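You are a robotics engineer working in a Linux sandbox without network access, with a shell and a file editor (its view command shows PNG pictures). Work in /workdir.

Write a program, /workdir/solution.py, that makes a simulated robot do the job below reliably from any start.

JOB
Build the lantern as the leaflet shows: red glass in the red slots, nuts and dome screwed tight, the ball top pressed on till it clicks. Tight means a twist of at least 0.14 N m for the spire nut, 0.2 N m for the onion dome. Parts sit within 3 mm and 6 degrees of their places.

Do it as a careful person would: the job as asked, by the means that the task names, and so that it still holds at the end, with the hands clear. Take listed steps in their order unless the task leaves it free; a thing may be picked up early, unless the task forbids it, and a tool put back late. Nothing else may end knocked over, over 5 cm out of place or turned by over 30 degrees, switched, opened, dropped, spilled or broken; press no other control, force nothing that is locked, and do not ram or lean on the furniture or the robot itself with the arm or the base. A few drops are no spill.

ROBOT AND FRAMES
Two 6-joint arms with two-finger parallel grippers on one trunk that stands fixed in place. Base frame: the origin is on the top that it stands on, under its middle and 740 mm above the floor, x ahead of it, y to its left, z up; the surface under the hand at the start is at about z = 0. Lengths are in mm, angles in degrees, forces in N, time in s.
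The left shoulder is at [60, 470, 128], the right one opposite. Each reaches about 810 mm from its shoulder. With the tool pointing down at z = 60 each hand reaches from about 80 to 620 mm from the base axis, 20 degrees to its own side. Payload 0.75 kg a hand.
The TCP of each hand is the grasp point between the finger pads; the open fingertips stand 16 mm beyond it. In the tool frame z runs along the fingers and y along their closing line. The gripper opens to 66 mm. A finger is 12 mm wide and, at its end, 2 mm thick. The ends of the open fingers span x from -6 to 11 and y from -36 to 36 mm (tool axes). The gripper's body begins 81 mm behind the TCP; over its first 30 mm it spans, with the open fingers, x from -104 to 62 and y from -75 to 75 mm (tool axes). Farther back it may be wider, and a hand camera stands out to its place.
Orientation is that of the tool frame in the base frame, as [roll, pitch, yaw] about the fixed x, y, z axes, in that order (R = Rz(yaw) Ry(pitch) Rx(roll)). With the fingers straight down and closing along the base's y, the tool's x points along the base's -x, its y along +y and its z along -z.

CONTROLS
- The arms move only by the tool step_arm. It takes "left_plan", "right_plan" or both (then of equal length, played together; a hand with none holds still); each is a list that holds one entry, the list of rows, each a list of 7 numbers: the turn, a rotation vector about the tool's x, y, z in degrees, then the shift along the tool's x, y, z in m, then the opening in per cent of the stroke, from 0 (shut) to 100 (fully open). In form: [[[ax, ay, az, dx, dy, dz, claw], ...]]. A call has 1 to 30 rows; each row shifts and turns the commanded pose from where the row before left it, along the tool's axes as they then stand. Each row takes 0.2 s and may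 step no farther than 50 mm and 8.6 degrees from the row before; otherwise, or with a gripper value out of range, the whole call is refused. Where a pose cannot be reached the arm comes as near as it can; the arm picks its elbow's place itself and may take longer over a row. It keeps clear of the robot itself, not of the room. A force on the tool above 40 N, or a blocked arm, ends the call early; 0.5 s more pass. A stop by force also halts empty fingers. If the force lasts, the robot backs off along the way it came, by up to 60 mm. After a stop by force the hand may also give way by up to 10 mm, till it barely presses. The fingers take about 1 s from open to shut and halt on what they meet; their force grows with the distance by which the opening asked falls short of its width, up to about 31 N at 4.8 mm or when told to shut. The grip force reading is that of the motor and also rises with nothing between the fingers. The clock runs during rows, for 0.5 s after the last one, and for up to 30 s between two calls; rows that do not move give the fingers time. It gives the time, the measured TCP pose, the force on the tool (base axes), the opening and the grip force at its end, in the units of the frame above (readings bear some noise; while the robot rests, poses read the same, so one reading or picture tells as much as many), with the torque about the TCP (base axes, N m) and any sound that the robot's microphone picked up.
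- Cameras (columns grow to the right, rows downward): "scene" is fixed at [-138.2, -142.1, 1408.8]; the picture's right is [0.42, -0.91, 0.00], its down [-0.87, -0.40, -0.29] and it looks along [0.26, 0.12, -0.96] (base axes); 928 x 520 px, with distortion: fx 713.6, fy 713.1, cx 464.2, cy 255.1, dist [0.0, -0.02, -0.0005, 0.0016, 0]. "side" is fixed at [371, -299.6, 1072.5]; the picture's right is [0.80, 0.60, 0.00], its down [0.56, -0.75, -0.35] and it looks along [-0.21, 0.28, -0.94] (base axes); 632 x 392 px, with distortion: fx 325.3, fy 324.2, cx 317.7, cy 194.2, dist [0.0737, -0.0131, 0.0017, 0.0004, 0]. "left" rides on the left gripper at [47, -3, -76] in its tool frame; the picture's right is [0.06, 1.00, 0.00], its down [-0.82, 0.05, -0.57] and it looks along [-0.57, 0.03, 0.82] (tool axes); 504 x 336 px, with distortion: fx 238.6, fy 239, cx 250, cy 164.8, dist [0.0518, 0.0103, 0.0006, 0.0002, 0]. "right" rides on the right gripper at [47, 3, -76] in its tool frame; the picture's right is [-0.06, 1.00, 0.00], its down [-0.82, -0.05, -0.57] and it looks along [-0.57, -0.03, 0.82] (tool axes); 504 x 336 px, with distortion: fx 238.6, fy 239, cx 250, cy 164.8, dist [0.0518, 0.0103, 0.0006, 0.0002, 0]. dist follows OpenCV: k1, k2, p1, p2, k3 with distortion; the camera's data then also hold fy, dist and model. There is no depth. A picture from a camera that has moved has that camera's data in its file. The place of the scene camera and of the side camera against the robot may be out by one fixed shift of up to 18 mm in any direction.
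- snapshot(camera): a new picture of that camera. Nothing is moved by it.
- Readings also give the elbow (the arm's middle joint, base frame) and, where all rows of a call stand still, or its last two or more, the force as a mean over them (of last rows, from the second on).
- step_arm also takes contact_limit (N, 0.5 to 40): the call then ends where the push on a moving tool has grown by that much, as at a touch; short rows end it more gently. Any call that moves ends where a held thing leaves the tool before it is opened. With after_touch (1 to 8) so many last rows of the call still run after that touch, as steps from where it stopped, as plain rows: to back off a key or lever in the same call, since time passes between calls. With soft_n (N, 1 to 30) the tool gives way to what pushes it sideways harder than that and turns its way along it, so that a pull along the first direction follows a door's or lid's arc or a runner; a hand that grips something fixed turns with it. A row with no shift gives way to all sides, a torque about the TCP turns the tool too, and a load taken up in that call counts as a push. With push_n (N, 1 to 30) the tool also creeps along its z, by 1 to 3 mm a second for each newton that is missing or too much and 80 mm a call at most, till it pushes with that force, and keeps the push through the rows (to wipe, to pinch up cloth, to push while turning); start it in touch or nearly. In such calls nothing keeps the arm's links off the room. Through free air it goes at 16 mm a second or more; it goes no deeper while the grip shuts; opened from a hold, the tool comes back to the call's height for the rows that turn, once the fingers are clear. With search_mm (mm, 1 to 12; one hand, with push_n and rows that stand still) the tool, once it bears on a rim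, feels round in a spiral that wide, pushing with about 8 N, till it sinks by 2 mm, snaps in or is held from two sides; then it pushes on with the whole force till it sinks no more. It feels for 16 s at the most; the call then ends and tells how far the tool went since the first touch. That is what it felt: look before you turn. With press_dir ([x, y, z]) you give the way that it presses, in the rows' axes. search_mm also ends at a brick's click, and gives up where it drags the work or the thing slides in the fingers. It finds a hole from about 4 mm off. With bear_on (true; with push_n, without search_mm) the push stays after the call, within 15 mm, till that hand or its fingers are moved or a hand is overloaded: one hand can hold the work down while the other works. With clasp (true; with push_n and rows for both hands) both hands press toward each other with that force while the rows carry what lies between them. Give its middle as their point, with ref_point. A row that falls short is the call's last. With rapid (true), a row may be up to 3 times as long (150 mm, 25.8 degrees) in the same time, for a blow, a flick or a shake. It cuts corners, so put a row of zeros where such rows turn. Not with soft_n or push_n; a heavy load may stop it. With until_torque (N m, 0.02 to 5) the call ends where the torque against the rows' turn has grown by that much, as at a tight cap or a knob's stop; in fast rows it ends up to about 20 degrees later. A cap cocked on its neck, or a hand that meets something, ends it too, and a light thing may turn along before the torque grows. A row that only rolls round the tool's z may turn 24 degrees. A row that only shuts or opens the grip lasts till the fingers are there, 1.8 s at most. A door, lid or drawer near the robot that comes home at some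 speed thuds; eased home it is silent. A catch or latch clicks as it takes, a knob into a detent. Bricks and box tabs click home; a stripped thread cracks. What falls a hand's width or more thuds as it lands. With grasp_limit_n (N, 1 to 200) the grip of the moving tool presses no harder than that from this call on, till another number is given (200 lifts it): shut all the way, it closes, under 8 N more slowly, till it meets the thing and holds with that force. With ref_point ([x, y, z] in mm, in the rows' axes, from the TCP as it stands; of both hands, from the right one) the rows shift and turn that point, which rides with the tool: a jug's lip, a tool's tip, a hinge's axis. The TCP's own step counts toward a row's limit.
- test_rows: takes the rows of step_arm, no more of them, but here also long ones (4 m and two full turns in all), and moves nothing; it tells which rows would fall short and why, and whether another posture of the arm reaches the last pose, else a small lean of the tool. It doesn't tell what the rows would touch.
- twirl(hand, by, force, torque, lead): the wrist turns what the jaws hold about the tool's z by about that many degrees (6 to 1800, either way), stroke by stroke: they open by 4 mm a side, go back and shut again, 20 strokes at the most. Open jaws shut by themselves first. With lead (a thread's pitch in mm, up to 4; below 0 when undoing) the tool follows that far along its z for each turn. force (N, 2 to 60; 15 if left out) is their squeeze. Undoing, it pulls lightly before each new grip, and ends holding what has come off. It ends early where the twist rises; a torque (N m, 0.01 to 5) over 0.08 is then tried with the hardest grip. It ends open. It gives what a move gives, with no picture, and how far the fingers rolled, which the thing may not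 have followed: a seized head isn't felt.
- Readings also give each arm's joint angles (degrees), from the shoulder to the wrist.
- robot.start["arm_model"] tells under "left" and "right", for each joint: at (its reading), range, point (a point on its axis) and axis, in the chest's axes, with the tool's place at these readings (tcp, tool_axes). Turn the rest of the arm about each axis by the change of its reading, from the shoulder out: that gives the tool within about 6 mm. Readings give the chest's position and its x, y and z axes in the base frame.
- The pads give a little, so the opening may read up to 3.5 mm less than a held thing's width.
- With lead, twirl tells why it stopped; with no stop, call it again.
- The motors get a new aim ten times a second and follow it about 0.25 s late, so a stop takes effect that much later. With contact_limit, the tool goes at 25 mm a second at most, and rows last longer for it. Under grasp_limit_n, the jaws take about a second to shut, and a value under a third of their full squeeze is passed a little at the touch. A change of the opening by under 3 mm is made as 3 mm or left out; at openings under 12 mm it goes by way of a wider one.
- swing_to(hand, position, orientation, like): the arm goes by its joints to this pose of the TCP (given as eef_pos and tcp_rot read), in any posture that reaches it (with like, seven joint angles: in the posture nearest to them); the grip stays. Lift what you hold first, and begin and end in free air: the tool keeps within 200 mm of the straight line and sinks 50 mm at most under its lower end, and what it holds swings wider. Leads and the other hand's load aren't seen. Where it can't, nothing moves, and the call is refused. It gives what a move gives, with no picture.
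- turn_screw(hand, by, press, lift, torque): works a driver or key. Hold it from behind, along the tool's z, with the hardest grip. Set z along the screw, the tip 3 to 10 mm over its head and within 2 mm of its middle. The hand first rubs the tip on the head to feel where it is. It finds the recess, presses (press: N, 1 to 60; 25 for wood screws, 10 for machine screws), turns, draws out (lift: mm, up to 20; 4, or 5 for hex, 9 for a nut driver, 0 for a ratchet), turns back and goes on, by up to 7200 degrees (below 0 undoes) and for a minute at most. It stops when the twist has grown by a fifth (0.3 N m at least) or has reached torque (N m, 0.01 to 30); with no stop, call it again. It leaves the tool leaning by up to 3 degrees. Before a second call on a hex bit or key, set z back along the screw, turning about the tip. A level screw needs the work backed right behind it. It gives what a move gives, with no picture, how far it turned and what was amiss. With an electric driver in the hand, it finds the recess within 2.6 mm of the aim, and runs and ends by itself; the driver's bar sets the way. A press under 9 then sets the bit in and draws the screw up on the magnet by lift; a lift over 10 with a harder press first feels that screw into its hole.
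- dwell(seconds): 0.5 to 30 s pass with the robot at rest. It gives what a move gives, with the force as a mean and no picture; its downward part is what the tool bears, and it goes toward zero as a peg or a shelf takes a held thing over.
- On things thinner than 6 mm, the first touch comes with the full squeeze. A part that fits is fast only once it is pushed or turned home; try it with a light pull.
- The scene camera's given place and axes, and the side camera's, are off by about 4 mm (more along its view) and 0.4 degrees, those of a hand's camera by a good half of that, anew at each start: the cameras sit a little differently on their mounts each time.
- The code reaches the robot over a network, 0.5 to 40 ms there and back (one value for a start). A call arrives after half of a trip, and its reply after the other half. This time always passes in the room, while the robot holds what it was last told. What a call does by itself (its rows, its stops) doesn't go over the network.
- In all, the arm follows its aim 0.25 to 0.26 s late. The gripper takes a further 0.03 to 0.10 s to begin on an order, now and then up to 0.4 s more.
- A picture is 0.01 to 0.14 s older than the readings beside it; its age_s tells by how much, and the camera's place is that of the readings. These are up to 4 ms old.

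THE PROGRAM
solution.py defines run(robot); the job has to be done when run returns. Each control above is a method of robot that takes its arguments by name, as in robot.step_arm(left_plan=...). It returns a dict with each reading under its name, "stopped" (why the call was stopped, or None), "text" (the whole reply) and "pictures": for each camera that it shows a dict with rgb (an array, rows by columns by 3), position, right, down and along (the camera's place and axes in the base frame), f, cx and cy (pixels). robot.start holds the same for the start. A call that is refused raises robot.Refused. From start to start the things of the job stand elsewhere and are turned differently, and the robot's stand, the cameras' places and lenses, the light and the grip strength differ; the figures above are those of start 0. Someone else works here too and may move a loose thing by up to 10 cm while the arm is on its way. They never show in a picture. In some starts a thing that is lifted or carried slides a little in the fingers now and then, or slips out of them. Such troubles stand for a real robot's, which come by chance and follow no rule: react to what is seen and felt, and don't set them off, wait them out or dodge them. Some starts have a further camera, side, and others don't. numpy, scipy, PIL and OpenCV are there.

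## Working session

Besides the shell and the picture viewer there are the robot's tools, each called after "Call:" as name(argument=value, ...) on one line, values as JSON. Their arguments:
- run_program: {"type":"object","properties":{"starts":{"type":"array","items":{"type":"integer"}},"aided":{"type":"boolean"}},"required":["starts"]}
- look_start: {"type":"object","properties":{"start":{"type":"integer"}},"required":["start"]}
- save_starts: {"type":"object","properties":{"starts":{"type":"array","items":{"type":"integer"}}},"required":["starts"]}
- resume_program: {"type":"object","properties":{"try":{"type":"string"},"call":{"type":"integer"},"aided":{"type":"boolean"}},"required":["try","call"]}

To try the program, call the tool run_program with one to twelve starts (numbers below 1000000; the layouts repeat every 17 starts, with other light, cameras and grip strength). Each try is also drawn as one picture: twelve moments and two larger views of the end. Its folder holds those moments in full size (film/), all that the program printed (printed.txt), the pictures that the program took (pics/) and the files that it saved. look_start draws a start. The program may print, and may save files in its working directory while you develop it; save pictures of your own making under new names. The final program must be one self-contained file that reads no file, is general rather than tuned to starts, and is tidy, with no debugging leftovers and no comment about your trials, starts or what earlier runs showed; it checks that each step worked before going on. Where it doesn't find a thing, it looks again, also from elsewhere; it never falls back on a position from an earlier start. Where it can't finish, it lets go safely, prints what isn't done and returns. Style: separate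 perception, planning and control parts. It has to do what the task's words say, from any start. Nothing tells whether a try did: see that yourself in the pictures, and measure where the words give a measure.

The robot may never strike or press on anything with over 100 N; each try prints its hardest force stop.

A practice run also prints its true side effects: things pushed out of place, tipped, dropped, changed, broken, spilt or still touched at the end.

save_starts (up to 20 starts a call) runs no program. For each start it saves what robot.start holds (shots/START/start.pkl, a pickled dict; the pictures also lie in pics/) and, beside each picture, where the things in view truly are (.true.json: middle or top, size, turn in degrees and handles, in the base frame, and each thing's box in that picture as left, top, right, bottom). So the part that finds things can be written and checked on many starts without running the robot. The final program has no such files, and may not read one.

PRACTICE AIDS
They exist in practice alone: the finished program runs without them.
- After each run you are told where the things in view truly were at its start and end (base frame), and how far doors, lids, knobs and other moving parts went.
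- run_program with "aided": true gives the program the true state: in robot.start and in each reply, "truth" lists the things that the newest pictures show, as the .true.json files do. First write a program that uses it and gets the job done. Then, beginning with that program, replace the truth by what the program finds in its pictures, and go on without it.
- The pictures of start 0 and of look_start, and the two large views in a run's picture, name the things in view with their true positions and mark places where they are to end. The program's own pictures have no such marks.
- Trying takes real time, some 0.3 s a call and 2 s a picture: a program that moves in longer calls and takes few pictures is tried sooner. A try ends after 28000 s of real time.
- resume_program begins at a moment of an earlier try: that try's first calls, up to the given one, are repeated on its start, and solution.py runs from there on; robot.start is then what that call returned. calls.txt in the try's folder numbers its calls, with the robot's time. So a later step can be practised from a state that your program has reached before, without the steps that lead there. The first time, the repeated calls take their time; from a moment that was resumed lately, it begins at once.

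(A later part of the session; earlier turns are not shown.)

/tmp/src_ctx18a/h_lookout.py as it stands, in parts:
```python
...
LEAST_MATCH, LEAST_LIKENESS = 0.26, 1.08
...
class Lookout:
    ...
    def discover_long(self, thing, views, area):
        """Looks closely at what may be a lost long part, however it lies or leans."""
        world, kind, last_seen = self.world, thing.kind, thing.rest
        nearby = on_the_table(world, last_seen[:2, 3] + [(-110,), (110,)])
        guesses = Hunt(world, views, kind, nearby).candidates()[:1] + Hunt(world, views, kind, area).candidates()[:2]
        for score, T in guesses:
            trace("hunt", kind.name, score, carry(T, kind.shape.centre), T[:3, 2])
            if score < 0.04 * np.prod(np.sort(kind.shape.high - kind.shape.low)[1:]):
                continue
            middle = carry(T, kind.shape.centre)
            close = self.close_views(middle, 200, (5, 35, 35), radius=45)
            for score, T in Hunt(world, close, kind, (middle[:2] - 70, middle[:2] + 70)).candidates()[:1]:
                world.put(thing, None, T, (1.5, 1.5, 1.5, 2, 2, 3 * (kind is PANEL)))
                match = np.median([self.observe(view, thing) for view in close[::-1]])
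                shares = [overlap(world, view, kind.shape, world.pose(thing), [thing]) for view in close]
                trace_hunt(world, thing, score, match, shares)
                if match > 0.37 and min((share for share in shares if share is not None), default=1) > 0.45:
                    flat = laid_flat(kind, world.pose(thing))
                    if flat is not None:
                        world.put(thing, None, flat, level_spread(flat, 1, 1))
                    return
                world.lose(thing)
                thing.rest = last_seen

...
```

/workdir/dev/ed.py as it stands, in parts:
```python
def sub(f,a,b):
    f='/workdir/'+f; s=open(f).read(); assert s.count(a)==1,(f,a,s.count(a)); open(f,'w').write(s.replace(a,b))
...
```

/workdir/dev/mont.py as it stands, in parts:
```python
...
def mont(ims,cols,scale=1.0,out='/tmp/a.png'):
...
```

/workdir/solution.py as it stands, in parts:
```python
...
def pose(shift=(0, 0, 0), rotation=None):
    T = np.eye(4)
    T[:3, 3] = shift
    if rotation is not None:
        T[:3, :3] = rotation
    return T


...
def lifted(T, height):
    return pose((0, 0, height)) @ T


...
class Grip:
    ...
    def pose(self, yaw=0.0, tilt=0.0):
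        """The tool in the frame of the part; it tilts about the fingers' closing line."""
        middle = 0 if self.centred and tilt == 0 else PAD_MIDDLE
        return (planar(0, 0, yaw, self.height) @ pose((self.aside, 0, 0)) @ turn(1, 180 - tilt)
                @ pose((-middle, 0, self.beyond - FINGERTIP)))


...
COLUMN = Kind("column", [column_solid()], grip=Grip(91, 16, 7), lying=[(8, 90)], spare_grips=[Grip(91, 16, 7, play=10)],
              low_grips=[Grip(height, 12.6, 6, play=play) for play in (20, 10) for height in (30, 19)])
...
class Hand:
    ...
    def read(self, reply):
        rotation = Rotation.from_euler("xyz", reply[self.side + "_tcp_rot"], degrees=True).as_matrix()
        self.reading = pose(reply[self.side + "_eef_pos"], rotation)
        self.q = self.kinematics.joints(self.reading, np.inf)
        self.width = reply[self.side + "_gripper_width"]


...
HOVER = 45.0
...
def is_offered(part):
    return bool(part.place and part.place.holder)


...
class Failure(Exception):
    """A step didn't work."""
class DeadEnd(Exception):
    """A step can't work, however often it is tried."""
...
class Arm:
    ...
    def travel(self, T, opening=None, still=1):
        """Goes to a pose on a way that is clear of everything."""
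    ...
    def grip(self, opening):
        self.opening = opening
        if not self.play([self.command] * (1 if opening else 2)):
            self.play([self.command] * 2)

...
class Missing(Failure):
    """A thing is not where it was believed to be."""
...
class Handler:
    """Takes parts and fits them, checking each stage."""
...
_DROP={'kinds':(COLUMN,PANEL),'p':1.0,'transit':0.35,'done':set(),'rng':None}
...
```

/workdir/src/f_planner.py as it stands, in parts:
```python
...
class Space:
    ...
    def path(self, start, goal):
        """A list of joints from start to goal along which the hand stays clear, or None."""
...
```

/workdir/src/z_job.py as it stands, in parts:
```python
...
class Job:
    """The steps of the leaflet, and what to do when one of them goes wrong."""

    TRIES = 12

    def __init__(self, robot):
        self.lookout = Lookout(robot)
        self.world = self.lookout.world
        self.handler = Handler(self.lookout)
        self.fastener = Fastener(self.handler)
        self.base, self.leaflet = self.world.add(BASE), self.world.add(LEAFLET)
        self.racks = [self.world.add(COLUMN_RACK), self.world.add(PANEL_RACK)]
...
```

```bash
cd /workdir && grep -n -A14 "^def column_solid" src/b_parts.py; ls runs/052_start113 | grep column | head -30 | tr '\n' ' '; grep -h "HUNTED" runs/*/trace.txt | awk '{ $1="";$2=""; print }' | cut -c1-150 | sort -k2,2 -k5,5n | awk '$2=="column" || $5<0.5'; python3 - <<'E'
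import cv2,sys
sys.path.append('/workdir/dev'); from mont import mont
ims=[cv2.imread(f'/workdir/runs/052_start113/f{n:04d}_column.jpg') for n in (37,39,41,95,98,108)]
mont([i for i in ims if i is not None],3,0.52)
E
```

```text
82:def column_solid():
83-    half = [(3.1, 10), (3.1, 1.5), (4.4, 0), (8, 0), (8, 7.5), (6.2, 11.5), (6.2, 37.5), (8, 45)]
84-    return Lathe(half + [(r, COLUMN_TOP - PLATE_TOP - z) for r, z in half[::-1]])
85-
86-
87-def roof_solids():
88-    holes = [Lathe([(3.51, 3.99), (3.51, 4), (3.5, 4), (3.5, 0)]).moved(rod_place(k)) for k in (0, 2, 4)]
89-    return [hexagon(80.2, (0, 4)), Lathe([(0, 4), (27.8, 4), (27.8, DRUM_TOP), (0, DRUM_TOP)]),
90-            Lathe([(25.3, DRUM_TOP), (25.3, NECK_TOP), (0, NECK_TOP)], weight=0),
91-            Lathe([(23.11, NECK_TOP - 0.01), (23.11, NECK_TOP), (23.1, NECK_TOP), (23.1, 0)])] + holes
92-
93-
94-BASE = Kind("base", base_solids(), 120)
95-LEAFLET = Kind("leaflet", [Block([(x, y, z) for x, z in ((-85, 0), (85, 0), (70, 270)) for y in (-210, 210)]),
96-                           box((-85, 110), (-212, 212), (0, 4))], 360)
f0002_column.jpg f0002_column_rack.jpg f0005_column.jpg f0005_column_rack.jpg f0023_column_rack.jpg f0025_column_rack.jpg f0027_column.jpg f0029_column.jpg f0035_column_rack.jpg f0037_column.jpg f0039_column.jpg f0041_column.jpg f0043_column.jpg f0045_column.jpg f0047_column.jpg f0051_column_rack.jpg f0053_column_rack.jpg f0055_column_rack.jpg f0063_column_rack.jpg f0083_column.jpg f0085_column.jpg f0087_column.jpg f0089_column.jpg f0091_column.jpg f0093_column.jpg f0095_column.jpg f0098_column.jpg f0108_column.jpg f0110_column.jpg f0113_column.jpg   HUNTED column 103.42 match 0.00 shares [None, None, None] [257.72 280.01 10.02] tilt 91.05 head 108.35
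  HUNTED column 106.04 match 0.00 shares [0.26, 0.59, 0.11] [-61.89 329.01 18.69] tilt 81.59 head 85.32
  HUNTED column 115.20 match 0.00 shares [0.48, 0.44, None] [-157.9 149.31 44.42] tilt 82.88 head 171.55
  HUNTED column 22.82 match 0.00 shares [None, 0.6, None] [-23.58 360.28 57.95] tilt 52.34 head -119.89
  HUNTED column 303.25 match 0.00 shares [None, None, 0.7] [243.12 315.52 54.32] tilt 4.89 head 29.65
  HUNTED column 449.66 match 0.00 shares [0.55, 0.46, 0.42] [189.91 577.2 10.41] tilt 89.09 head -0.09
  HUNTED column 59.91 match 0.00 shares [0.32, 0.46, None] [-15.42 386.78 49.15] tilt 83.07 head -4.92
  HUNTED column 785.06 match 0.00 shares [0.64, 0.58, 0.69] [183.85 133.74 17.84] tilt 102.38 head -115.99 TRUE lantern column [173.0, 115.0, 14.0] ya
  HUNTED column 88.11 match 0.00 shares [None, 0.62, 0.25] [-47.03 249.29 31.43] tilt 84.78 head -85.34
  HUNTED column 96.81 match 0.00 shares [None, None, None] [257.97 280.65 13.37] tilt 89.84 head 107.70
  HUNTED column 1345.50 match 0.26 shares [0.53, 0.64, 0.66] [174.39 118.84 16.24] tilt 95.45 head -120.48 TRUE lantern column [173.0, 115.0, 14.0] ya
  HUNTED column 37.84 match 0.28 shares [None, None, None] [257.7 281.51 10.28] tilt 91.22 head -72.56
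  HUNTED column 285.42 match 0.29 shares [None, None, None] [248.68 27.1 11.79] tilt 85.92 head 25.68 TRUE lantern column [173.0, 115.0, 14.0] yaw -15
  HUNTED column 64.61 match 0.30 shares [None, None, None] [452.22 135.28 91.37] tilt 35.52 head -1.03
  HUNTED column 1394.22 match 0.32 shares [0.61, 0.62, 0.61] [174.33 118.54 14.47] tilt 96.88 head -120.54 TRUE lantern column [173.0, 115.0, 14.0] ya
  HUNTED column 1786.31 match 0.32 shares [0.73, 0.71, 0.81] [211.47 66.28 6.91] tilt 89.06 head -97.47
  HUNTED column 1720.22 match 0.33 shares [0.75, 0.82, 0.67] [211.32 67.34 7.73] tilt 90.01 head -98.85
  HUNTED column 247.82 match 0.33 shares [0.56, 0.54, 0.57] [228.98 575.57 3.01] tilt 90.95 head 0.23
  HUNTED column 1798.75 match 0.34 shares [0.74, 0.71, 0.81] [211.74 66.34 7.48] tilt 89.30 head -98.28
  HUNTED column 235.55 match 0.34 shares [0.54, 0.56, 0.61] [186.2 575.52 0.96] tilt 92.05 head 0.12
  HUNTED column 1400.12 match 0.35 shares [0.61, 0.61, 0.62] [175.4 117.53 13.12] tilt 98.42 head -118.75 TRUE lantern column [173.0, 115.0, 14.0] yaw
  HUNTED column 378.81 match 0.35 shares [0.53, 0.53, 0.58] [178.77 575.87 2.51] tilt 90.53 head -179.72
  HUNTED column 316.66 match 0.36 shares [0.54, 0.54, 0.6] [227.39 574.43 2.82] tilt 92.94 head 179.93
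  HUNTED column 1395.41 match 0.38 shares [0.61, 0.6, 0.61] [175.77 118.44 13.51] tilt 98.47 head -118.51 TRUE lantern column [173.0, 115.0, 14.0] yaw
  HUNTED column 1726.93 match 0.39 shares [0.75, 0.81, 0.67] [211.11 68.12 7.14] tilt 90.23 head -99.11
  HUNTED column 334.47 match 0.40 shares [0.61, 0.59, 0.54] [192.26 575.24 4.19] tilt 88.89 head -179.98
  HUNTED column 381.94 match 0.41 shares [0.57, 0.54, 0.57] [233.6 575.1 3.39] tilt 92.70 head 179.71
  HUNTED column 1414.44 match 0.42 shares [0.54, 0.67, 0.66] [174.73 119.21 16.07] tilt 101.05 head -120.57 TRUE lantern column [173.0, 115.0, 14.0] y
  HUNTED column 78.08 match 0.45 shares [None, None, None] [419.02 320.06 8.37] tilt 91.44 head 89.22
  HUNTED column 1822.95 match 0.47 shares [0.56, 0.55, 0.63] [355.85 68.13 6.43] tilt 89.79 head -55.40 TRUE lantern column [355.0, 64.0, 8.0] yaw -14
  HUNTED column 950.55 match 0.53 shares [0.58, 0.58, None] [294.6 319.73 15.1 ] tilt 80.34 head 3.36 TRUE lantern column [294.0, 315.0, 16.0] yaw -70
  HUNTED column 372.33 match 0.59 shares [None, None, 0.88] [255.61 317.96 62. ] tilt 10.48 head 177.34
  HUNTED column 681.35 match 0.80 shares [0.76, 0.83, 0.85] [248.8 116.2 48.37] tilt 0.10 head 82.19
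  HUNTED column 728.85 match 0.81 shares [0.81, 0.86, 0.86] [245.62 96.38 48.12] tilt 0.12 head 1.79
  HUNTED panel 193.37 match 0.00 shares [None, None, None] [407.13 261.27 31.34] tilt 87.09 head 114.67 TRUE pierced brass panel [351.0, 305.0, 59.0] 
  HUNTED panel 240.91 match 0.00 shares [0.37, None, 0.51] [219.63 -78.59 58.68] tilt 4.04 head 72.18 TRUE red glass panel [425.0, 151.0, 58.0] yaw -7
  HUNTED panel 315.55 match 0.00 shares [None, None, None] [122.69 -31.82 71.47] tilt 78.24 head 93.20 TRUE red glass panel [226.0, -86.0, 63.0] yaw -
  HUNTED panel 369.34 match 0.27 shares [0.65, 0.71, 0.31] [-84.47 203.2 25.21] tilt 89.97 head -90.78 TRUE red glass panel [226.0, -86.0, 63.0] yaw -
  HUNTED panel 169.86 match 0.28 shares [0.34, 0.25, None] [433.4 217.46 29.68] tilt 86.97 head -65.96 TRUE pierced brass panel [351.0, 305.0, 59.0] y
  HUNTED panel 399.67 match 0.29 shares [0.65, 0.7, 0.34] [231.34 583.78 13.72] tilt 94.82 head 0.64 TRUE pierced brass panel [331.0, 351.0, 59.0] yaw
  HUNTED panel 127.91 match 0.30 shares [None, None, None] [240.23 333.1 29.4 ] tilt 89.71 head 82.95 TRUE pierced brass panel [368.0, 326.0, 59.0] ya
  HUNTED panel 412.39 match 0.30 shares [0.19, 0.28, 0.44] [304.8 592.45 18.57] tilt 93.65 head 0.80 TRUE pierced brass panel [331.0, 351.0, 59.0] yaw
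  HUNTED panel 542.03 match 0.30 shares [0.17, 0.26, 0.56] [259.92 591.95 21.66] tilt 90.78 head -179.62 TRUE pierced brass panel [331.0, 351.0, 59.0]
  HUNTED panel 519.52 match 0.33 shares [0.6, 0.48, 0.66] [360.12 583.92 44.72] tilt 89.36 head -179.58 TRUE pierced brass panel [331.0, 351.0, 59.0] 
  HUNTED panel 154.03 match 0.35 shares [None, None, None] [321.62 -8.75 52.65] tilt 89.07 head 120.82 TRUE red glass panel [425.0, 151.0, 58.0] yaw -
  HUNTED panel 182.83 match 0.35 shares [0.34, 0.24, None] [419.96 246.37 25.7 ] tilt 88.56 head 113.80 TRUE pierced brass panel [351.0, 305.0, 59.0] 
  HUNTED panel 640.82 match 0.40 shares [0.15, 0.16, 0.6] [265.79 592.56 23.74] tilt 89.71 head -179.49 TRUE pierced brass panel [331.0, 351.0, 59.0] 
  HUNTED panel 204.19 match 0.48 shares [0.39, 0.39, None] [228.49 206.08 21.51] tilt 89.82 head 83.48 TRUE pierced brass panel [375.0, 254.0, 59.0] y
  HUNTED panel 629.94 match 0.49 shares [0.17, 0.16, 0.6] [270.99 592.19 24.37] tilt 88.81 head -179.47 TRUE pierced brass panel [331.0, 351.0, 59.0] 
```

View /tmp/a.png

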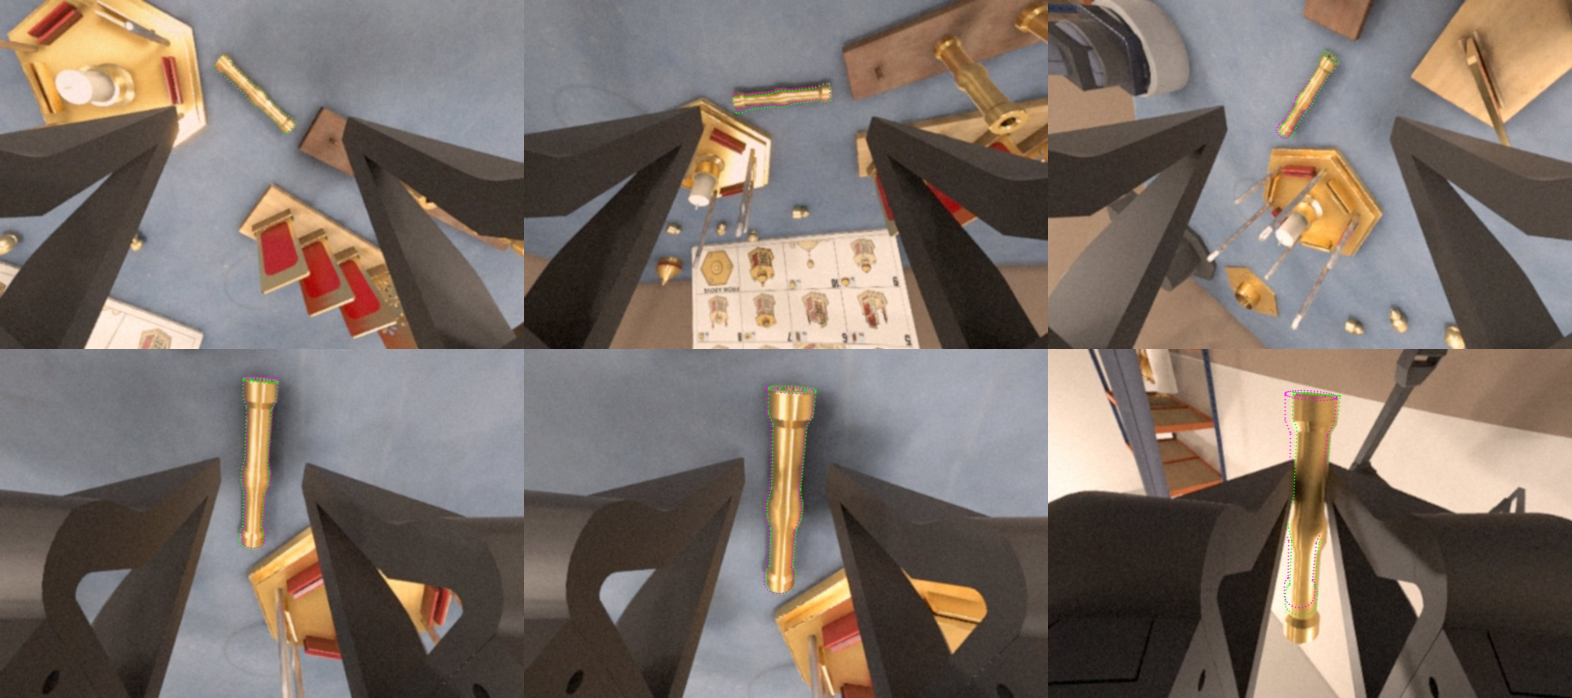

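```bash
cd /workdir && export OMP_NUM_THREADS=1 OPENBLAS_NUM_THREADS=1 && for f in runs/*/trace.txt; do awk -v f=$f '/ move column/{o=($10==30||$10==19||$8>60)} /gripped|TROUBLE/{if(o)print f,substr($0,1,90);o=0} o&&/ fit [0-9]+ column match/{print f,substr($0,1,70)}' $f; done | sed 's/runs\///;s/\/trace.txt//'; grep -h "HUNTED panel" runs/*/trace.txt | awk '$7>=0.5{print $5}' | sort -n | tr '\n' ' '; grep -n -A75 "^class Hunt" src/e_search.py
```

```text
022_start23 [211 527s] fit 211 column match 0.54 n 169 cost 3.07 d [-0.79 -0.14  0
022_start23 [214 529s] fit 214 column match 0.64 n 205 cost 0.48 d [ 0.22  0.18  0
022_start23 [218 533s] gripped column 11.60 27.20 [-0.6, 0.8, 6.1]
023_start23 [2 645s] fit 2 column match 0.50 n 139 cost 5.01 d [ 0.58 -2.98 -1.   
023_start23 [5 648s] fit 5 column match 0.62 n 162 cost 0.97 d [ 0.09  0.1  -0.58 
023_start23 [12 654s] gripped column 15.10 26.60 [-1.4, -2.2, 16.2]
023_start23 [26 682s] fit 26 column match 0.33 n 167 cost 0.90 d [ 0.32  0.32  0.7
023_start23 [29 685s] fit 29 column match 0.53 n 208 cost 1.00 d [-0.12 -0.06 -0.6
023_start23 [32 688s] gripped column 11.60 26.80 [0.2, 4.3, 7.2]
039_start83 [547 914s] fit 547 column match 0.29 n 128 cost 2.45 d [ 0.16 -1.27 -1
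039_start83 [550 917s] fit 550 column match 0.26 n 172 cost 4.77 d [-0.24  0.71 -1
039_start83 [553 920s] gripped column 0.00 22.10 [4.8, -6.4, 14.2]
039_start83 [569 953s] fit 569 column match 0.33 n 126 cost 1.23 d [ 0.23 -0.52 -1
039_start83 [572 956s] TROUBLE the left arm was stopped on its way down [191.39 575.38   7.83] ['take'
039_start83 [581 976s] TROUBLE the left arm was stopped on its way [191.38 575.4    7.82] ['take', '_t
039_start83 [591 998s] fit 591 column match 0.32 n 98 cost 1.34 d [ 0.41  0.17  1.
039_start83 [594 1001s] fit 594 column match 0.35 n 128 cost 1.55 d [-0.42  0.22 -
039_start83 [599 1005s] gripped column 0.00 22.10 [-4.5, -4.0, 1.7]
052_start113 [95 409s] fit 95 column match 0.33 n 166 cost 0.51 d [ 0.12 -0.42  0.6
052_start113 [98 412s] fit 98 column match 0.61 n 208 cost 2.01 d [ 0.56  0.64 -0.0
052_start113 [102 416s] gripped column 11.50 32.90 [1.1, -1.9, 8.8]
210.72 266.71 267.38 294.98 485.26 496.76 543.91 580.69 625.50 630.20 771.03 927.89 2172.82 2731.66 3385.31 3439.66 3440.58 3800.58 4016.34 4673.31 4747.56 4762.05 4778.80 4790.63 105:class Hunt:
106-    """A search for a long part that may lie or lean anyhow, by what some views show beside the known things.
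107-
108-    The part counts as a ribbon along its axis: a panel's is flat, a column's faces the camera.
109-    A guess is a row of its middle, its axis and its direction across.
110-    """
111-
112-    INSIDE = np.array(list(itertools.product(np.linspace(-0.9, 0.9, 7), (-0.7, 0, 0.7))))
113-    SIDES = np.array([[(u, side) for u in np.linspace(-0.9, 0.9, 7)] for side in (-1, 1)])
114-    ENDS = np.array([[(end, v) for v in (-0.7, 0, 0.7)] for end in (-1, 1)])
115-
116-    def __init__(self, world, views, kind, area):
117-        self.kind, self.area, self.rng = kind, np.array(area), np.random.default_rng(0)
118-        self.half = np.array([kind.shape.centre[2], kind.shape.high[0] if kind is PANEL else 6.5])
119-        self.survey, self.sources = Survey(world, views, area, 4), []
120-        self.solids = world.solids()
121-        table = on_the_table(world, TABLE_AREA)
122-        for view, (picture, back, evidence) in zip(views, self.survey.sources):
123-            eye = inverse(back)[:3, 3]
124-            rays = picture.rays(np.dstack(np.meshgrid(np.arange(picture.width), np.arange(picture.height)))) @ back[:3, :3]
125-            ground = eye[:2] + rays[:, :2] * eye[2] / np.maximum(-rays[:, 2:], 1e-3)
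126-            on_table = np.all((ground > table[0]) & (ground < table[1]), axis=1).reshape(evidence.shape[:2])
127-            stuff = ((2.0 * evidence[..., 0] - evidence[..., 1]) * on_table / 255).astype(np.float32)
128-            self.sources.append((picture, back, eye, stuff, self.new_edges(picture, world.in_view(view))))
129-
130-    @staticmethod
131-    def new_edges(picture, known):
132-        """The picture's edge map without the edges of the known shapes and of the leaflet's print, for several blurs."""
133-        pixels = np.dstack(np.meshgrid(np.arange(picture.width), np.arange(picture.height)))
134-        leaflets = [(shape, T) for shape, T in known if shape is LEAFLET.shape]
135-        mask = covered(leaflets, picture.rays(pixels), 2000).reshape(pixels.shape[:2]).astype(np.float32)
136-        for k, (shape, T) in enumerate(known):
137-            x, y = Outline(picture, shape, T, known[:k] + known[k + 1:], 2.0).pixels.round().astype(int).T
138-            mask[y, x] = 1
139-        edges = picture.edge_map()[..., :2] * (1 - cv2.dilate(mask, np.ones((5, 5))))[..., None]
140-        return {blur: cv2.GaussianBlur(edges, (0, 0), blur) * np.float32(np.hypot(1, blur)) for blur in (1.0, 2.0, 4.0)}
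141-
142-    def is_inside(self, guesses):
143-        """Which of the guesses have their axis run through a known solid."""
144-        points = (guesses[:, :1] + np.linspace(-0.8, 0.8, 5)[:, None] * self.half[0] * guesses[:, 1:2]).reshape(-1, 3)
145-        return within(self.solids, points).reshape(len(guesses), -1).sum(axis=1) > 1
146-
147-    def scores(self, guesses, blur):
148-        """The area, in mm^2, of unexplained stuff less that of bare table under each guess, and a bonus for its edges."""
149-        total = np.zeros(len(guesses))
150-        for picture, back, eye, stuff, edges in self.sources:
151-            sight = unit(guesses[:, 0] - eye)
152-            spans = guesses[:, 1:] * self.half[:, None]
153-            if self.kind is COLUMN:
154-                spans[:, 1] = self.half[1] * unit(np.cross(guesses[:, 1], sight))
155-
156-            def pixels(points):
157-                local = carry(back, guesses[:, :1] + points.reshape(-1, 2) @ spans).reshape(-1, 3)
158-                return np.clip(picture.project(local), -9, 2000).reshape(len(guesses), -1, 2)
159-
160-            area = 4 * np.abs(np.sum(np.cross(spans[:, 0], spans[:, 1]) * sight, axis=1))
161-            total += area * sample(stuff, pixels(self.INSIDE)).mean(axis=1)
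162-            for lines, span in ((self.SIDES, spans[:, 0]), (self.ENDS, spans[:, 1])):
163-                at = pixels(lines)
164-                found = sample(edges[blur], at).reshape(len(guesses), 2, -1, 2).mean(axis=2)
165-                tx, ty = np.moveaxis(unit(np.diff(at.reshape(len(guesses), 2, -1, 2)[:, :, [0, -1]], axis=2)[:, :, 0]), 2, 0)
166-                support = found[..., 0] * (ty * ty - tx * tx) - found[..., 1] * 2 * tx * ty
167-                total += 10 * np.linalg.norm(np.cross(span, sight), axis=1) * (support - 0.15).sum(axis=1)
168-        return np.where(self.is_inside(guesses), np.minimum(total, 0), total)
169-
170-    def rested(self, guesses):
171-        """The guesses with true axes, raised out of the table."""
172-        axes = unit(guesses[:, 1])
173-        across = unit(np.cross(np.cross(axes, guesses[:, 2]), axes))
174-        drop = np.abs(np.c_[axes[:, 2], across[:, 2] if self.kind is PANEL else np.hypot(*axes[:, :2].T)]) @ self.half
175-        return np.stack([np.c_[guesses[:, 0, :2], np.maximum(guesses[:, 0, 2], drop + 1.2)], axes, across], axis=1)
176-
177-    def first_guesses(self, count):
178-        """Guesses through the cells that look occupied; half of them lie nearly flat."""
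179-        heights, cells = np.array([3.0, 15, 30, 55, 80]), self.survey.grid.reshape(-1, 2)
180-        weights = np.concatenate([self.survey.layer(z)[0].ravel() for z in heights]).astype(float) ** 3 + 1e-3
```

```bash
cd /workdir && export OMP_NUM_THREADS=1 OPENBLAS_NUM_THREADS=1 && python3 - <<'E'
exec(open('/workdir/dev/ed.py').read())
sub('src/h_lookout.py','''        """Looks closely at what may be a lost long part, however it lies or leans."""
        world, kind, last_seen = self.world, thing.kind, thing.rest
''','''        """Looks closely at what may be a lost long part, however it lies or leans.

        Faint edges will do where its silhouette is well filled, as the sides of a lying column mirror the table.
        """
        world, kind, last_seen = self.world, thing.kind, thing.rest
        silhouette = np.prod(np.sort(kind.shape.high - kind.shape.low)[1:])
''')
sub('src/h_lookout.py','''            if score < 0.04 * np.prod(np.sort(kind.shape.high - kind.shape.low)[1:]):
''','''            if score < 0.04 * silhouette:
''')
sub('src/h_lookout.py','''                if match > 0.37 and min((share for share in shares if share is not None), default=1) > 0.45:
''','''                least = LEAST_MATCH if score > 0.55 * silhouette else 0.37
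                if match > least and min((share for share in shares if share is not None), default=1) > 0.45:
''')
E
cat > /tmp/hook.py <<'E'
_DROP.update(kinds=(COLUMN,),p=1.0,transit=1.0)
_H={'swing':1,'miss':1}
_offer=Handler.offer
def _offer2(self,arm,part,move):
    _offer(self,arm,part,move)
    if _H['swing']: _H['swing']-=1; raise Failure('TEST swung')
_take=Handler.take
def _take2(self,arm,part,move):
    if is_offered(part) and _H['miss']:
        _H['miss']-=1; arm.travel(lifted(self.world.pose(part)@move.hold,HOVER),move.grip.opening); raise Missing(part,'TEST')
    _take(self,arm,part,move)
Handler.offer,Handler.take=_offer2,_take2
_done=trace_done
def trace_done(job,part):
    _done(job,part)
    if not _H['miss']: raise DeadEnd('test over')
E
python3 dev/mkresume.py 045_start113 done2 "$(cat /tmp/hook.py)" "job.fit_all(*job.steps()[2])"; python3 -c "import ast;ast.parse(open('solution.py').read())"
```

```text
call 147
```

Call:
resume_program(try="045_start113", call=147)

```text
start 113: the program ran to its end; ended at 527 s after 162 calls; force stops 0; side effects: none; picture: runs/053_start113/film.png
truly, at the start (base frame, mm): lantern base middle [276.0, -49.0, 63.0], turned -82.0 degrees; candle socket middle [132.0, -223.0, 14.0], turned -175.0 degrees; short candle middle [436.0, -57.0, 29.0], turned 57.0 degrees; lantern column middle [181.0, 404.0, 60.0], turned -84.0 degrees; pierced brass panel middle [324.0, 408.0, 59.0], turned -31.0 degrees; lantern column middle [186.0, 354.0, 60.0], turned -84.0 degrees; red glass panel middle [322.0, 258.0, 59.0], turned -31.0 degrees; lantern column middle [191.0, 304.0, 60.0], turned -84.0 degrees; pierced brass panel middle [323.0, 358.0, 59.0], turned -31.0 degrees; lantern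 column middle [196.0, 254.0, 60.0], turned -84.0 degrees; red glass panel middle [322.0, 208.0, 59.0], turned -31.0 degrees; lantern column middle [201.0, 205.0, 60.0], turned -84.0 degrees; pierced brass panel middle [323.0, 308.0, 59.0], turned -31.0 degrees; lantern column middle [206.0, 155.0, 60.0], turned -84.0 degrees; red glass panel middle [321.0, 158.0, 59.0], turned -31.0 degrees; lantern roof middle [264.0, -408.0, 14.0], turned 56.0 degrees
truly, at the end (base frame, mm): lantern base middle [276.0, -49.0, 63.0], turned -82.0 degrees; candle socket middle [275.0, -49.0, 30.0], turned -121.0 degrees; short candle middle [275.0, -48.0, 57.0], turned 81.0 degrees; lantern column middle [181.0, 404.0, 60.0], turned -84.0 degrees; pierced brass panel middle [324.0, 408.0, 59.0], turned -31.0 degrees; lantern column middle [186.0, 354.0, 60.0], turned -84.0 degrees; red glass panel middle [322.0, 258.0, 59.0], turned -31.0 degrees; lantern column middle [191.0, 304.0, 60.0], turned -84.0 degrees; pierced brass panel middle [323.0, 358.0, 59.0], turned -31.0 degrees; lantern column middle [196.0, 254.0, 60.0], turned -84.0 degrees; red glass panel middle [322.0, 208.0, 59.0], turned -31.0 degrees; lantern column middle [201.0, 205.0, 60.0], turned -84.0 degrees; pierced brass panel middle [323.0, 308.0, 59.0], turned -31.0 degrees; lantern column middle [285.0, -111.0, 64.0], turned -69.0 degrees; red glass panel middle [321.0, 158.0, 59.0], turned -31.0 degrees; lantern roof middle [264.0, -408.0, 14.0], turned 56.0 degrees
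troubles 4 | [161 523s] PRINT Stopped: test over | [162 527s] real 230.55 cpu 62.84 MB 236
```

```bash
cd /workdir && grep -vE " (settle|fit|held|sink|review|CHECKPOINT) " runs/053_start113/trace.txt | cut -c1-170
```

```text
[0 0s] move column right 4.01 tilt 28.00 grip 91 16 7 direct True [ 283.48 -108.27   16.53]
[12 250s] gripped column 14.80 33.30 [-1.9, -5.9, 1.7]
[13 251s] lifted 14.80 [204.37 157.66  56.41]
[14 251s] rack after lift 0.94 0.91 37
[16 255s] REPLY step_arm heard: thud
[18 258s] DROPPED column transit [220.59 131.12 223.09]
[18 258s] PRINT Trouble: the column is not in the right hand.
[18 258s] TROUBLE the column is not in the right hand [216.48 115.99 268.45] ['_insert2', 'check_width'] 
[35 285s] hunt column 1587.65 [220.83  63.26  10.65] [-0.02  1.    0.02]
[41 302s] HUNTED column 1752.67 match 0.41 shares [0.75, 0.74, 0.81] [221.33  62.79   7.19] tilt 90.14 head 92.29 
[41 302s] move column left 4.46 tilt 90.00 grip 30 12.60 6 direct False [290.   0. 150.]
[49 315s] gripped column 11.20 32.80 [-1.6, 0.8, 5.3]
[50 316s] lifted 11.20 [217.6  110.77  41.1 ]
[52 322s] swing 0 0.36 16.70
[52 322s] swing 25 0.24 19.17
[52 322s] swing -25 0.36 31.39
[52 322s] swing 50 0.21 6.86
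[52 322s] swing -50 0.15 29.30
[52 322s] swing 0 0.36 16.70
[52 322s] offered [291.34   0.24 148.44] [-0.02 -0.01  1.  ] [-40.52  52.64  63.14 -87.03  96.77 116.47]
[52 322s] PRINT Trouble: TEST swung.
[52 322s] TROUBLE TEST swung [290.26  -0.44 196.43] ['_offer2'] 
[60 336s] tight exit 25.00 -58.83 6
[66 345s] hunt column 1893.66 [107.04  85.7    9.6 ] [-0.02 -1.    0.03]
[72 359s] HUNTED column 1820.04 match 0.35 shares [0.73, 0.76, 0.77] [105.23  86.37   6.24] tilt 89.86 head -92.88 
[72 359s] move column left 4.43 tilt 90.00 grip 30 12.60 6 direct False [290.   0. 150.]
[74 365s] PRINT Trouble: the column is not where it was.
[74 365s] TROUBLE the column is not where it was [105.23  86.37   8.  ] ['_take2', 'take', 'observe_loose'] 
[75 367s] tight exit 25.00 -13.46 6
[81 375s] hunt column 1654.43 [ 63.18 171.21  10.64] [-0.02  1.    0.02]
[87 389s] HUNTED column 1814.02 match 0.30 shares [0.74, 0.79, 0.77] [ 62.93 171.3    6.67] tilt 90.08 head -88.73 
[87 389s] move column left 4.40 tilt 90.00 grip 30 12.60 6 direct False [290.   0. 150.]
[99 406s] gripped column 11.50 32.80 [0.8, -10.6, -0.2]
[100 407s] lifted 11.50 [ 66.21 121.71  42.3 ]
[102 413s] swing 0 0.60 9.80
[102 413s] swing 25 0.58 27.96
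[102 413s] swing -25 0.59 21.33
[102 413s] swing 50 0.28 24.15
[102 413s] swing -50 0.33 6.19
[102 413s] swing 0 0.60 9.80
[102 413s] offered [288.99   0.65 147.  ] [-0.04 -0.04  1.  ] [-40.64  53.13  63.34 -86.83  96.54 -62.65]
[102 413s] move column right 4.05 tilt 20.00 grip 91 16 7 direct True [ 283.77 -108.45   16.6 ]
[103 418s] PRINT Trouble: the column is not TEST.
[103 418s] TROUBLE the column is not TEST [287.75  -1.02 194.65] ['_take2'] 
[113 441s] tight exit 25.00 -57.13 6
[113 441s] tight exit 15.00 -57.13 6
[119 451s] hunt column 1878.61 [138.69  60.14  10.65] [ 0.   -1.    0.01]
[125 465s] HUNTED column 1812.56 match 0.42 shares [0.73, 0.76, 0.68] [136.73  60.85   4.78] tilt 91.16 head -88.75 
[125 465s] move column left 4.42 tilt 90.00 grip 30 12.60 6 direct False [290.   0. 150.]
[133 483s] gripped column 11.50 32.40 [-0.9, 3.7, 6.6]
[134 484s] lifted 11.50 [138.42  11.04  40.55]
[136 492s] swing 0 0.62 7.73
[136 492s] swing 25 0.60 25.90
[136 492s] swing -25 0.60 18.27
[136 492s] swing 50 0.10 16.66
[136 492s] swing -50 0.36 3.65
[136 492s] swing 0 0.62 7.73
[136 492s] offered [288.69   0.63 146.3 ] [-0.05 -0.05  1.  ] [-40.58  53.11  63.38 -86.87  96.51 -62.96]
[136 492s] move column right 4.04 tilt 20.00 grip 91 16 7 direct True [ 283.94 -107.89   16.67]
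[144 502s] gripped column 14.80 33.20 [9.6, 18.0, 5.9]
[147 509s] lifted 14.80 [289.81   0.73 143.05]
[161 523s] placed column [-0.18  0.25 -1.4   0.25 -0.79 -0.  ]
[161 523s] DONE 3 column [ 284.75 -107.68   63.3 ] 
[161 523s] PRINT Stopped: test over
[162 527s] real 230.55 cpu 62.84 MB 236
```

```bash
cd /workdir && export OMP_NUM_THREADS=1 OPENBLAS_NUM_THREADS=1 && sed -i 's/    TRIES = 12/    TRIES = 15/' src/z_job.py && python3 dev/final.py && python3 dev/names.py && python3 -c "import solution" && cp solution.py /tmp/clean_054.py && cp -r src /tmp/src_ctx18b && diff /tmp/clean_051.py solution.py
```

```text
2874 lines; longest 127 False
unused ['finger_solids', 'run']
unused methods []
1386a1387,1390
> def is_offered(part):
>     return bool(part.place and part.place.holder)
> 
> 
2140c2144,2147
<         """Looks closely at what may be a lost long part, however it lies or leans."""
---
>         """Looks closely at what may be a lost long part, however it lies or leans.
> 
>         Faint edges will do where its silhouette is well filled, as the sides of a lying column mirror the table.
>         """
2141a2149
>         silhouette = np.prod(np.sort(kind.shape.high - kind.shape.low)[1:])
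2145c2153
<             if score < 0.04 * np.prod(np.sort(kind.shape.high - kind.shape.low)[1:]):
---
>             if score < 0.04 * silhouette:
2153c2161,2162
<                 if match > 0.37 and min((share for share in shares if share is not None), default=1) > 0.45:
---
>                 least = LEAST_MATCH if score > 0.55 * silhouette else 0.37
>                 if match > least and min((share for share in shares if share is not None), default=1) > 0.45:
2282c2291,2293
<         T = lined_up @ planar(0, 0, yaw - wrap(yaw, 90) * (part.kind is PANEL), -part.grip.height)
---
>         self.note_held(part, hand, lined_up @ planar(0, 0, yaw - wrap(yaw, 90) * (part.kind is PANEL), -part.grip.height))
> 
>     def note_held(self, part, hand, T):
2350c2361
<         self.lookout.observe(arm.view(), part, *self.slides(part))
---
>         self.measure_swing(arm, part)
2351a2363,2364
>         if angle_between(self.world.pose(part)[:3, 2], -DOWN) > 20:
>             raise Failure(f"the {part.kind.name} has swung round in the {arm.side} fingers")
2362a2376,2388
>     def measure_swing(self, arm, part):
>         """Measures a long part that is held across, so that it can swing far round between the pads."""
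>         view, held = arm.view(), self.world.relative(part, arm.hand)
>         pivot = pose(carry(held, (0, 0, part.grip.height)))
> 
>         def assume(angle):
>             self.note_held(part, arm.hand, pivot @ turn(1, angle) @ inverse(pivot) @ held)
>             fit = self.world.fit(view, part, self.slides(part)[1])
>             return fit.match - 0.004 * fit.cost - 0.12 * bool(angle) if fit else -1
> 
>         assume(max((0, 25, -25, 50, -50), key=assume))
>         self.lookout.observe(view, part, *self.slides(part))
> 
2634c2660
<     TRIES = 12
---
>     TRIES = 15
2726a2753,2754
>         if move is None and is_offered(part):
>             raise Failure(f"the {part.kind.name} can't be handed over as it is held")
2779c2807,2810
<         """Draws the hand back and finds out where things are; a part may have stayed on or fallen onto one of its places."""
---
>         """Draws the hand back and finds out where things are; a part may have stayed on or fallen onto one of its places.
> 
>         A part that the other hand has failed to take over is laid down in the open, to be picked up anew.
>         """
2792a2824,2826
>         elif is_offered(part):
>             self.handler.set_down(self.lookout.use(self.handler.arm_of(part.parent)), part)
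>             self.find_part(part, [])
```

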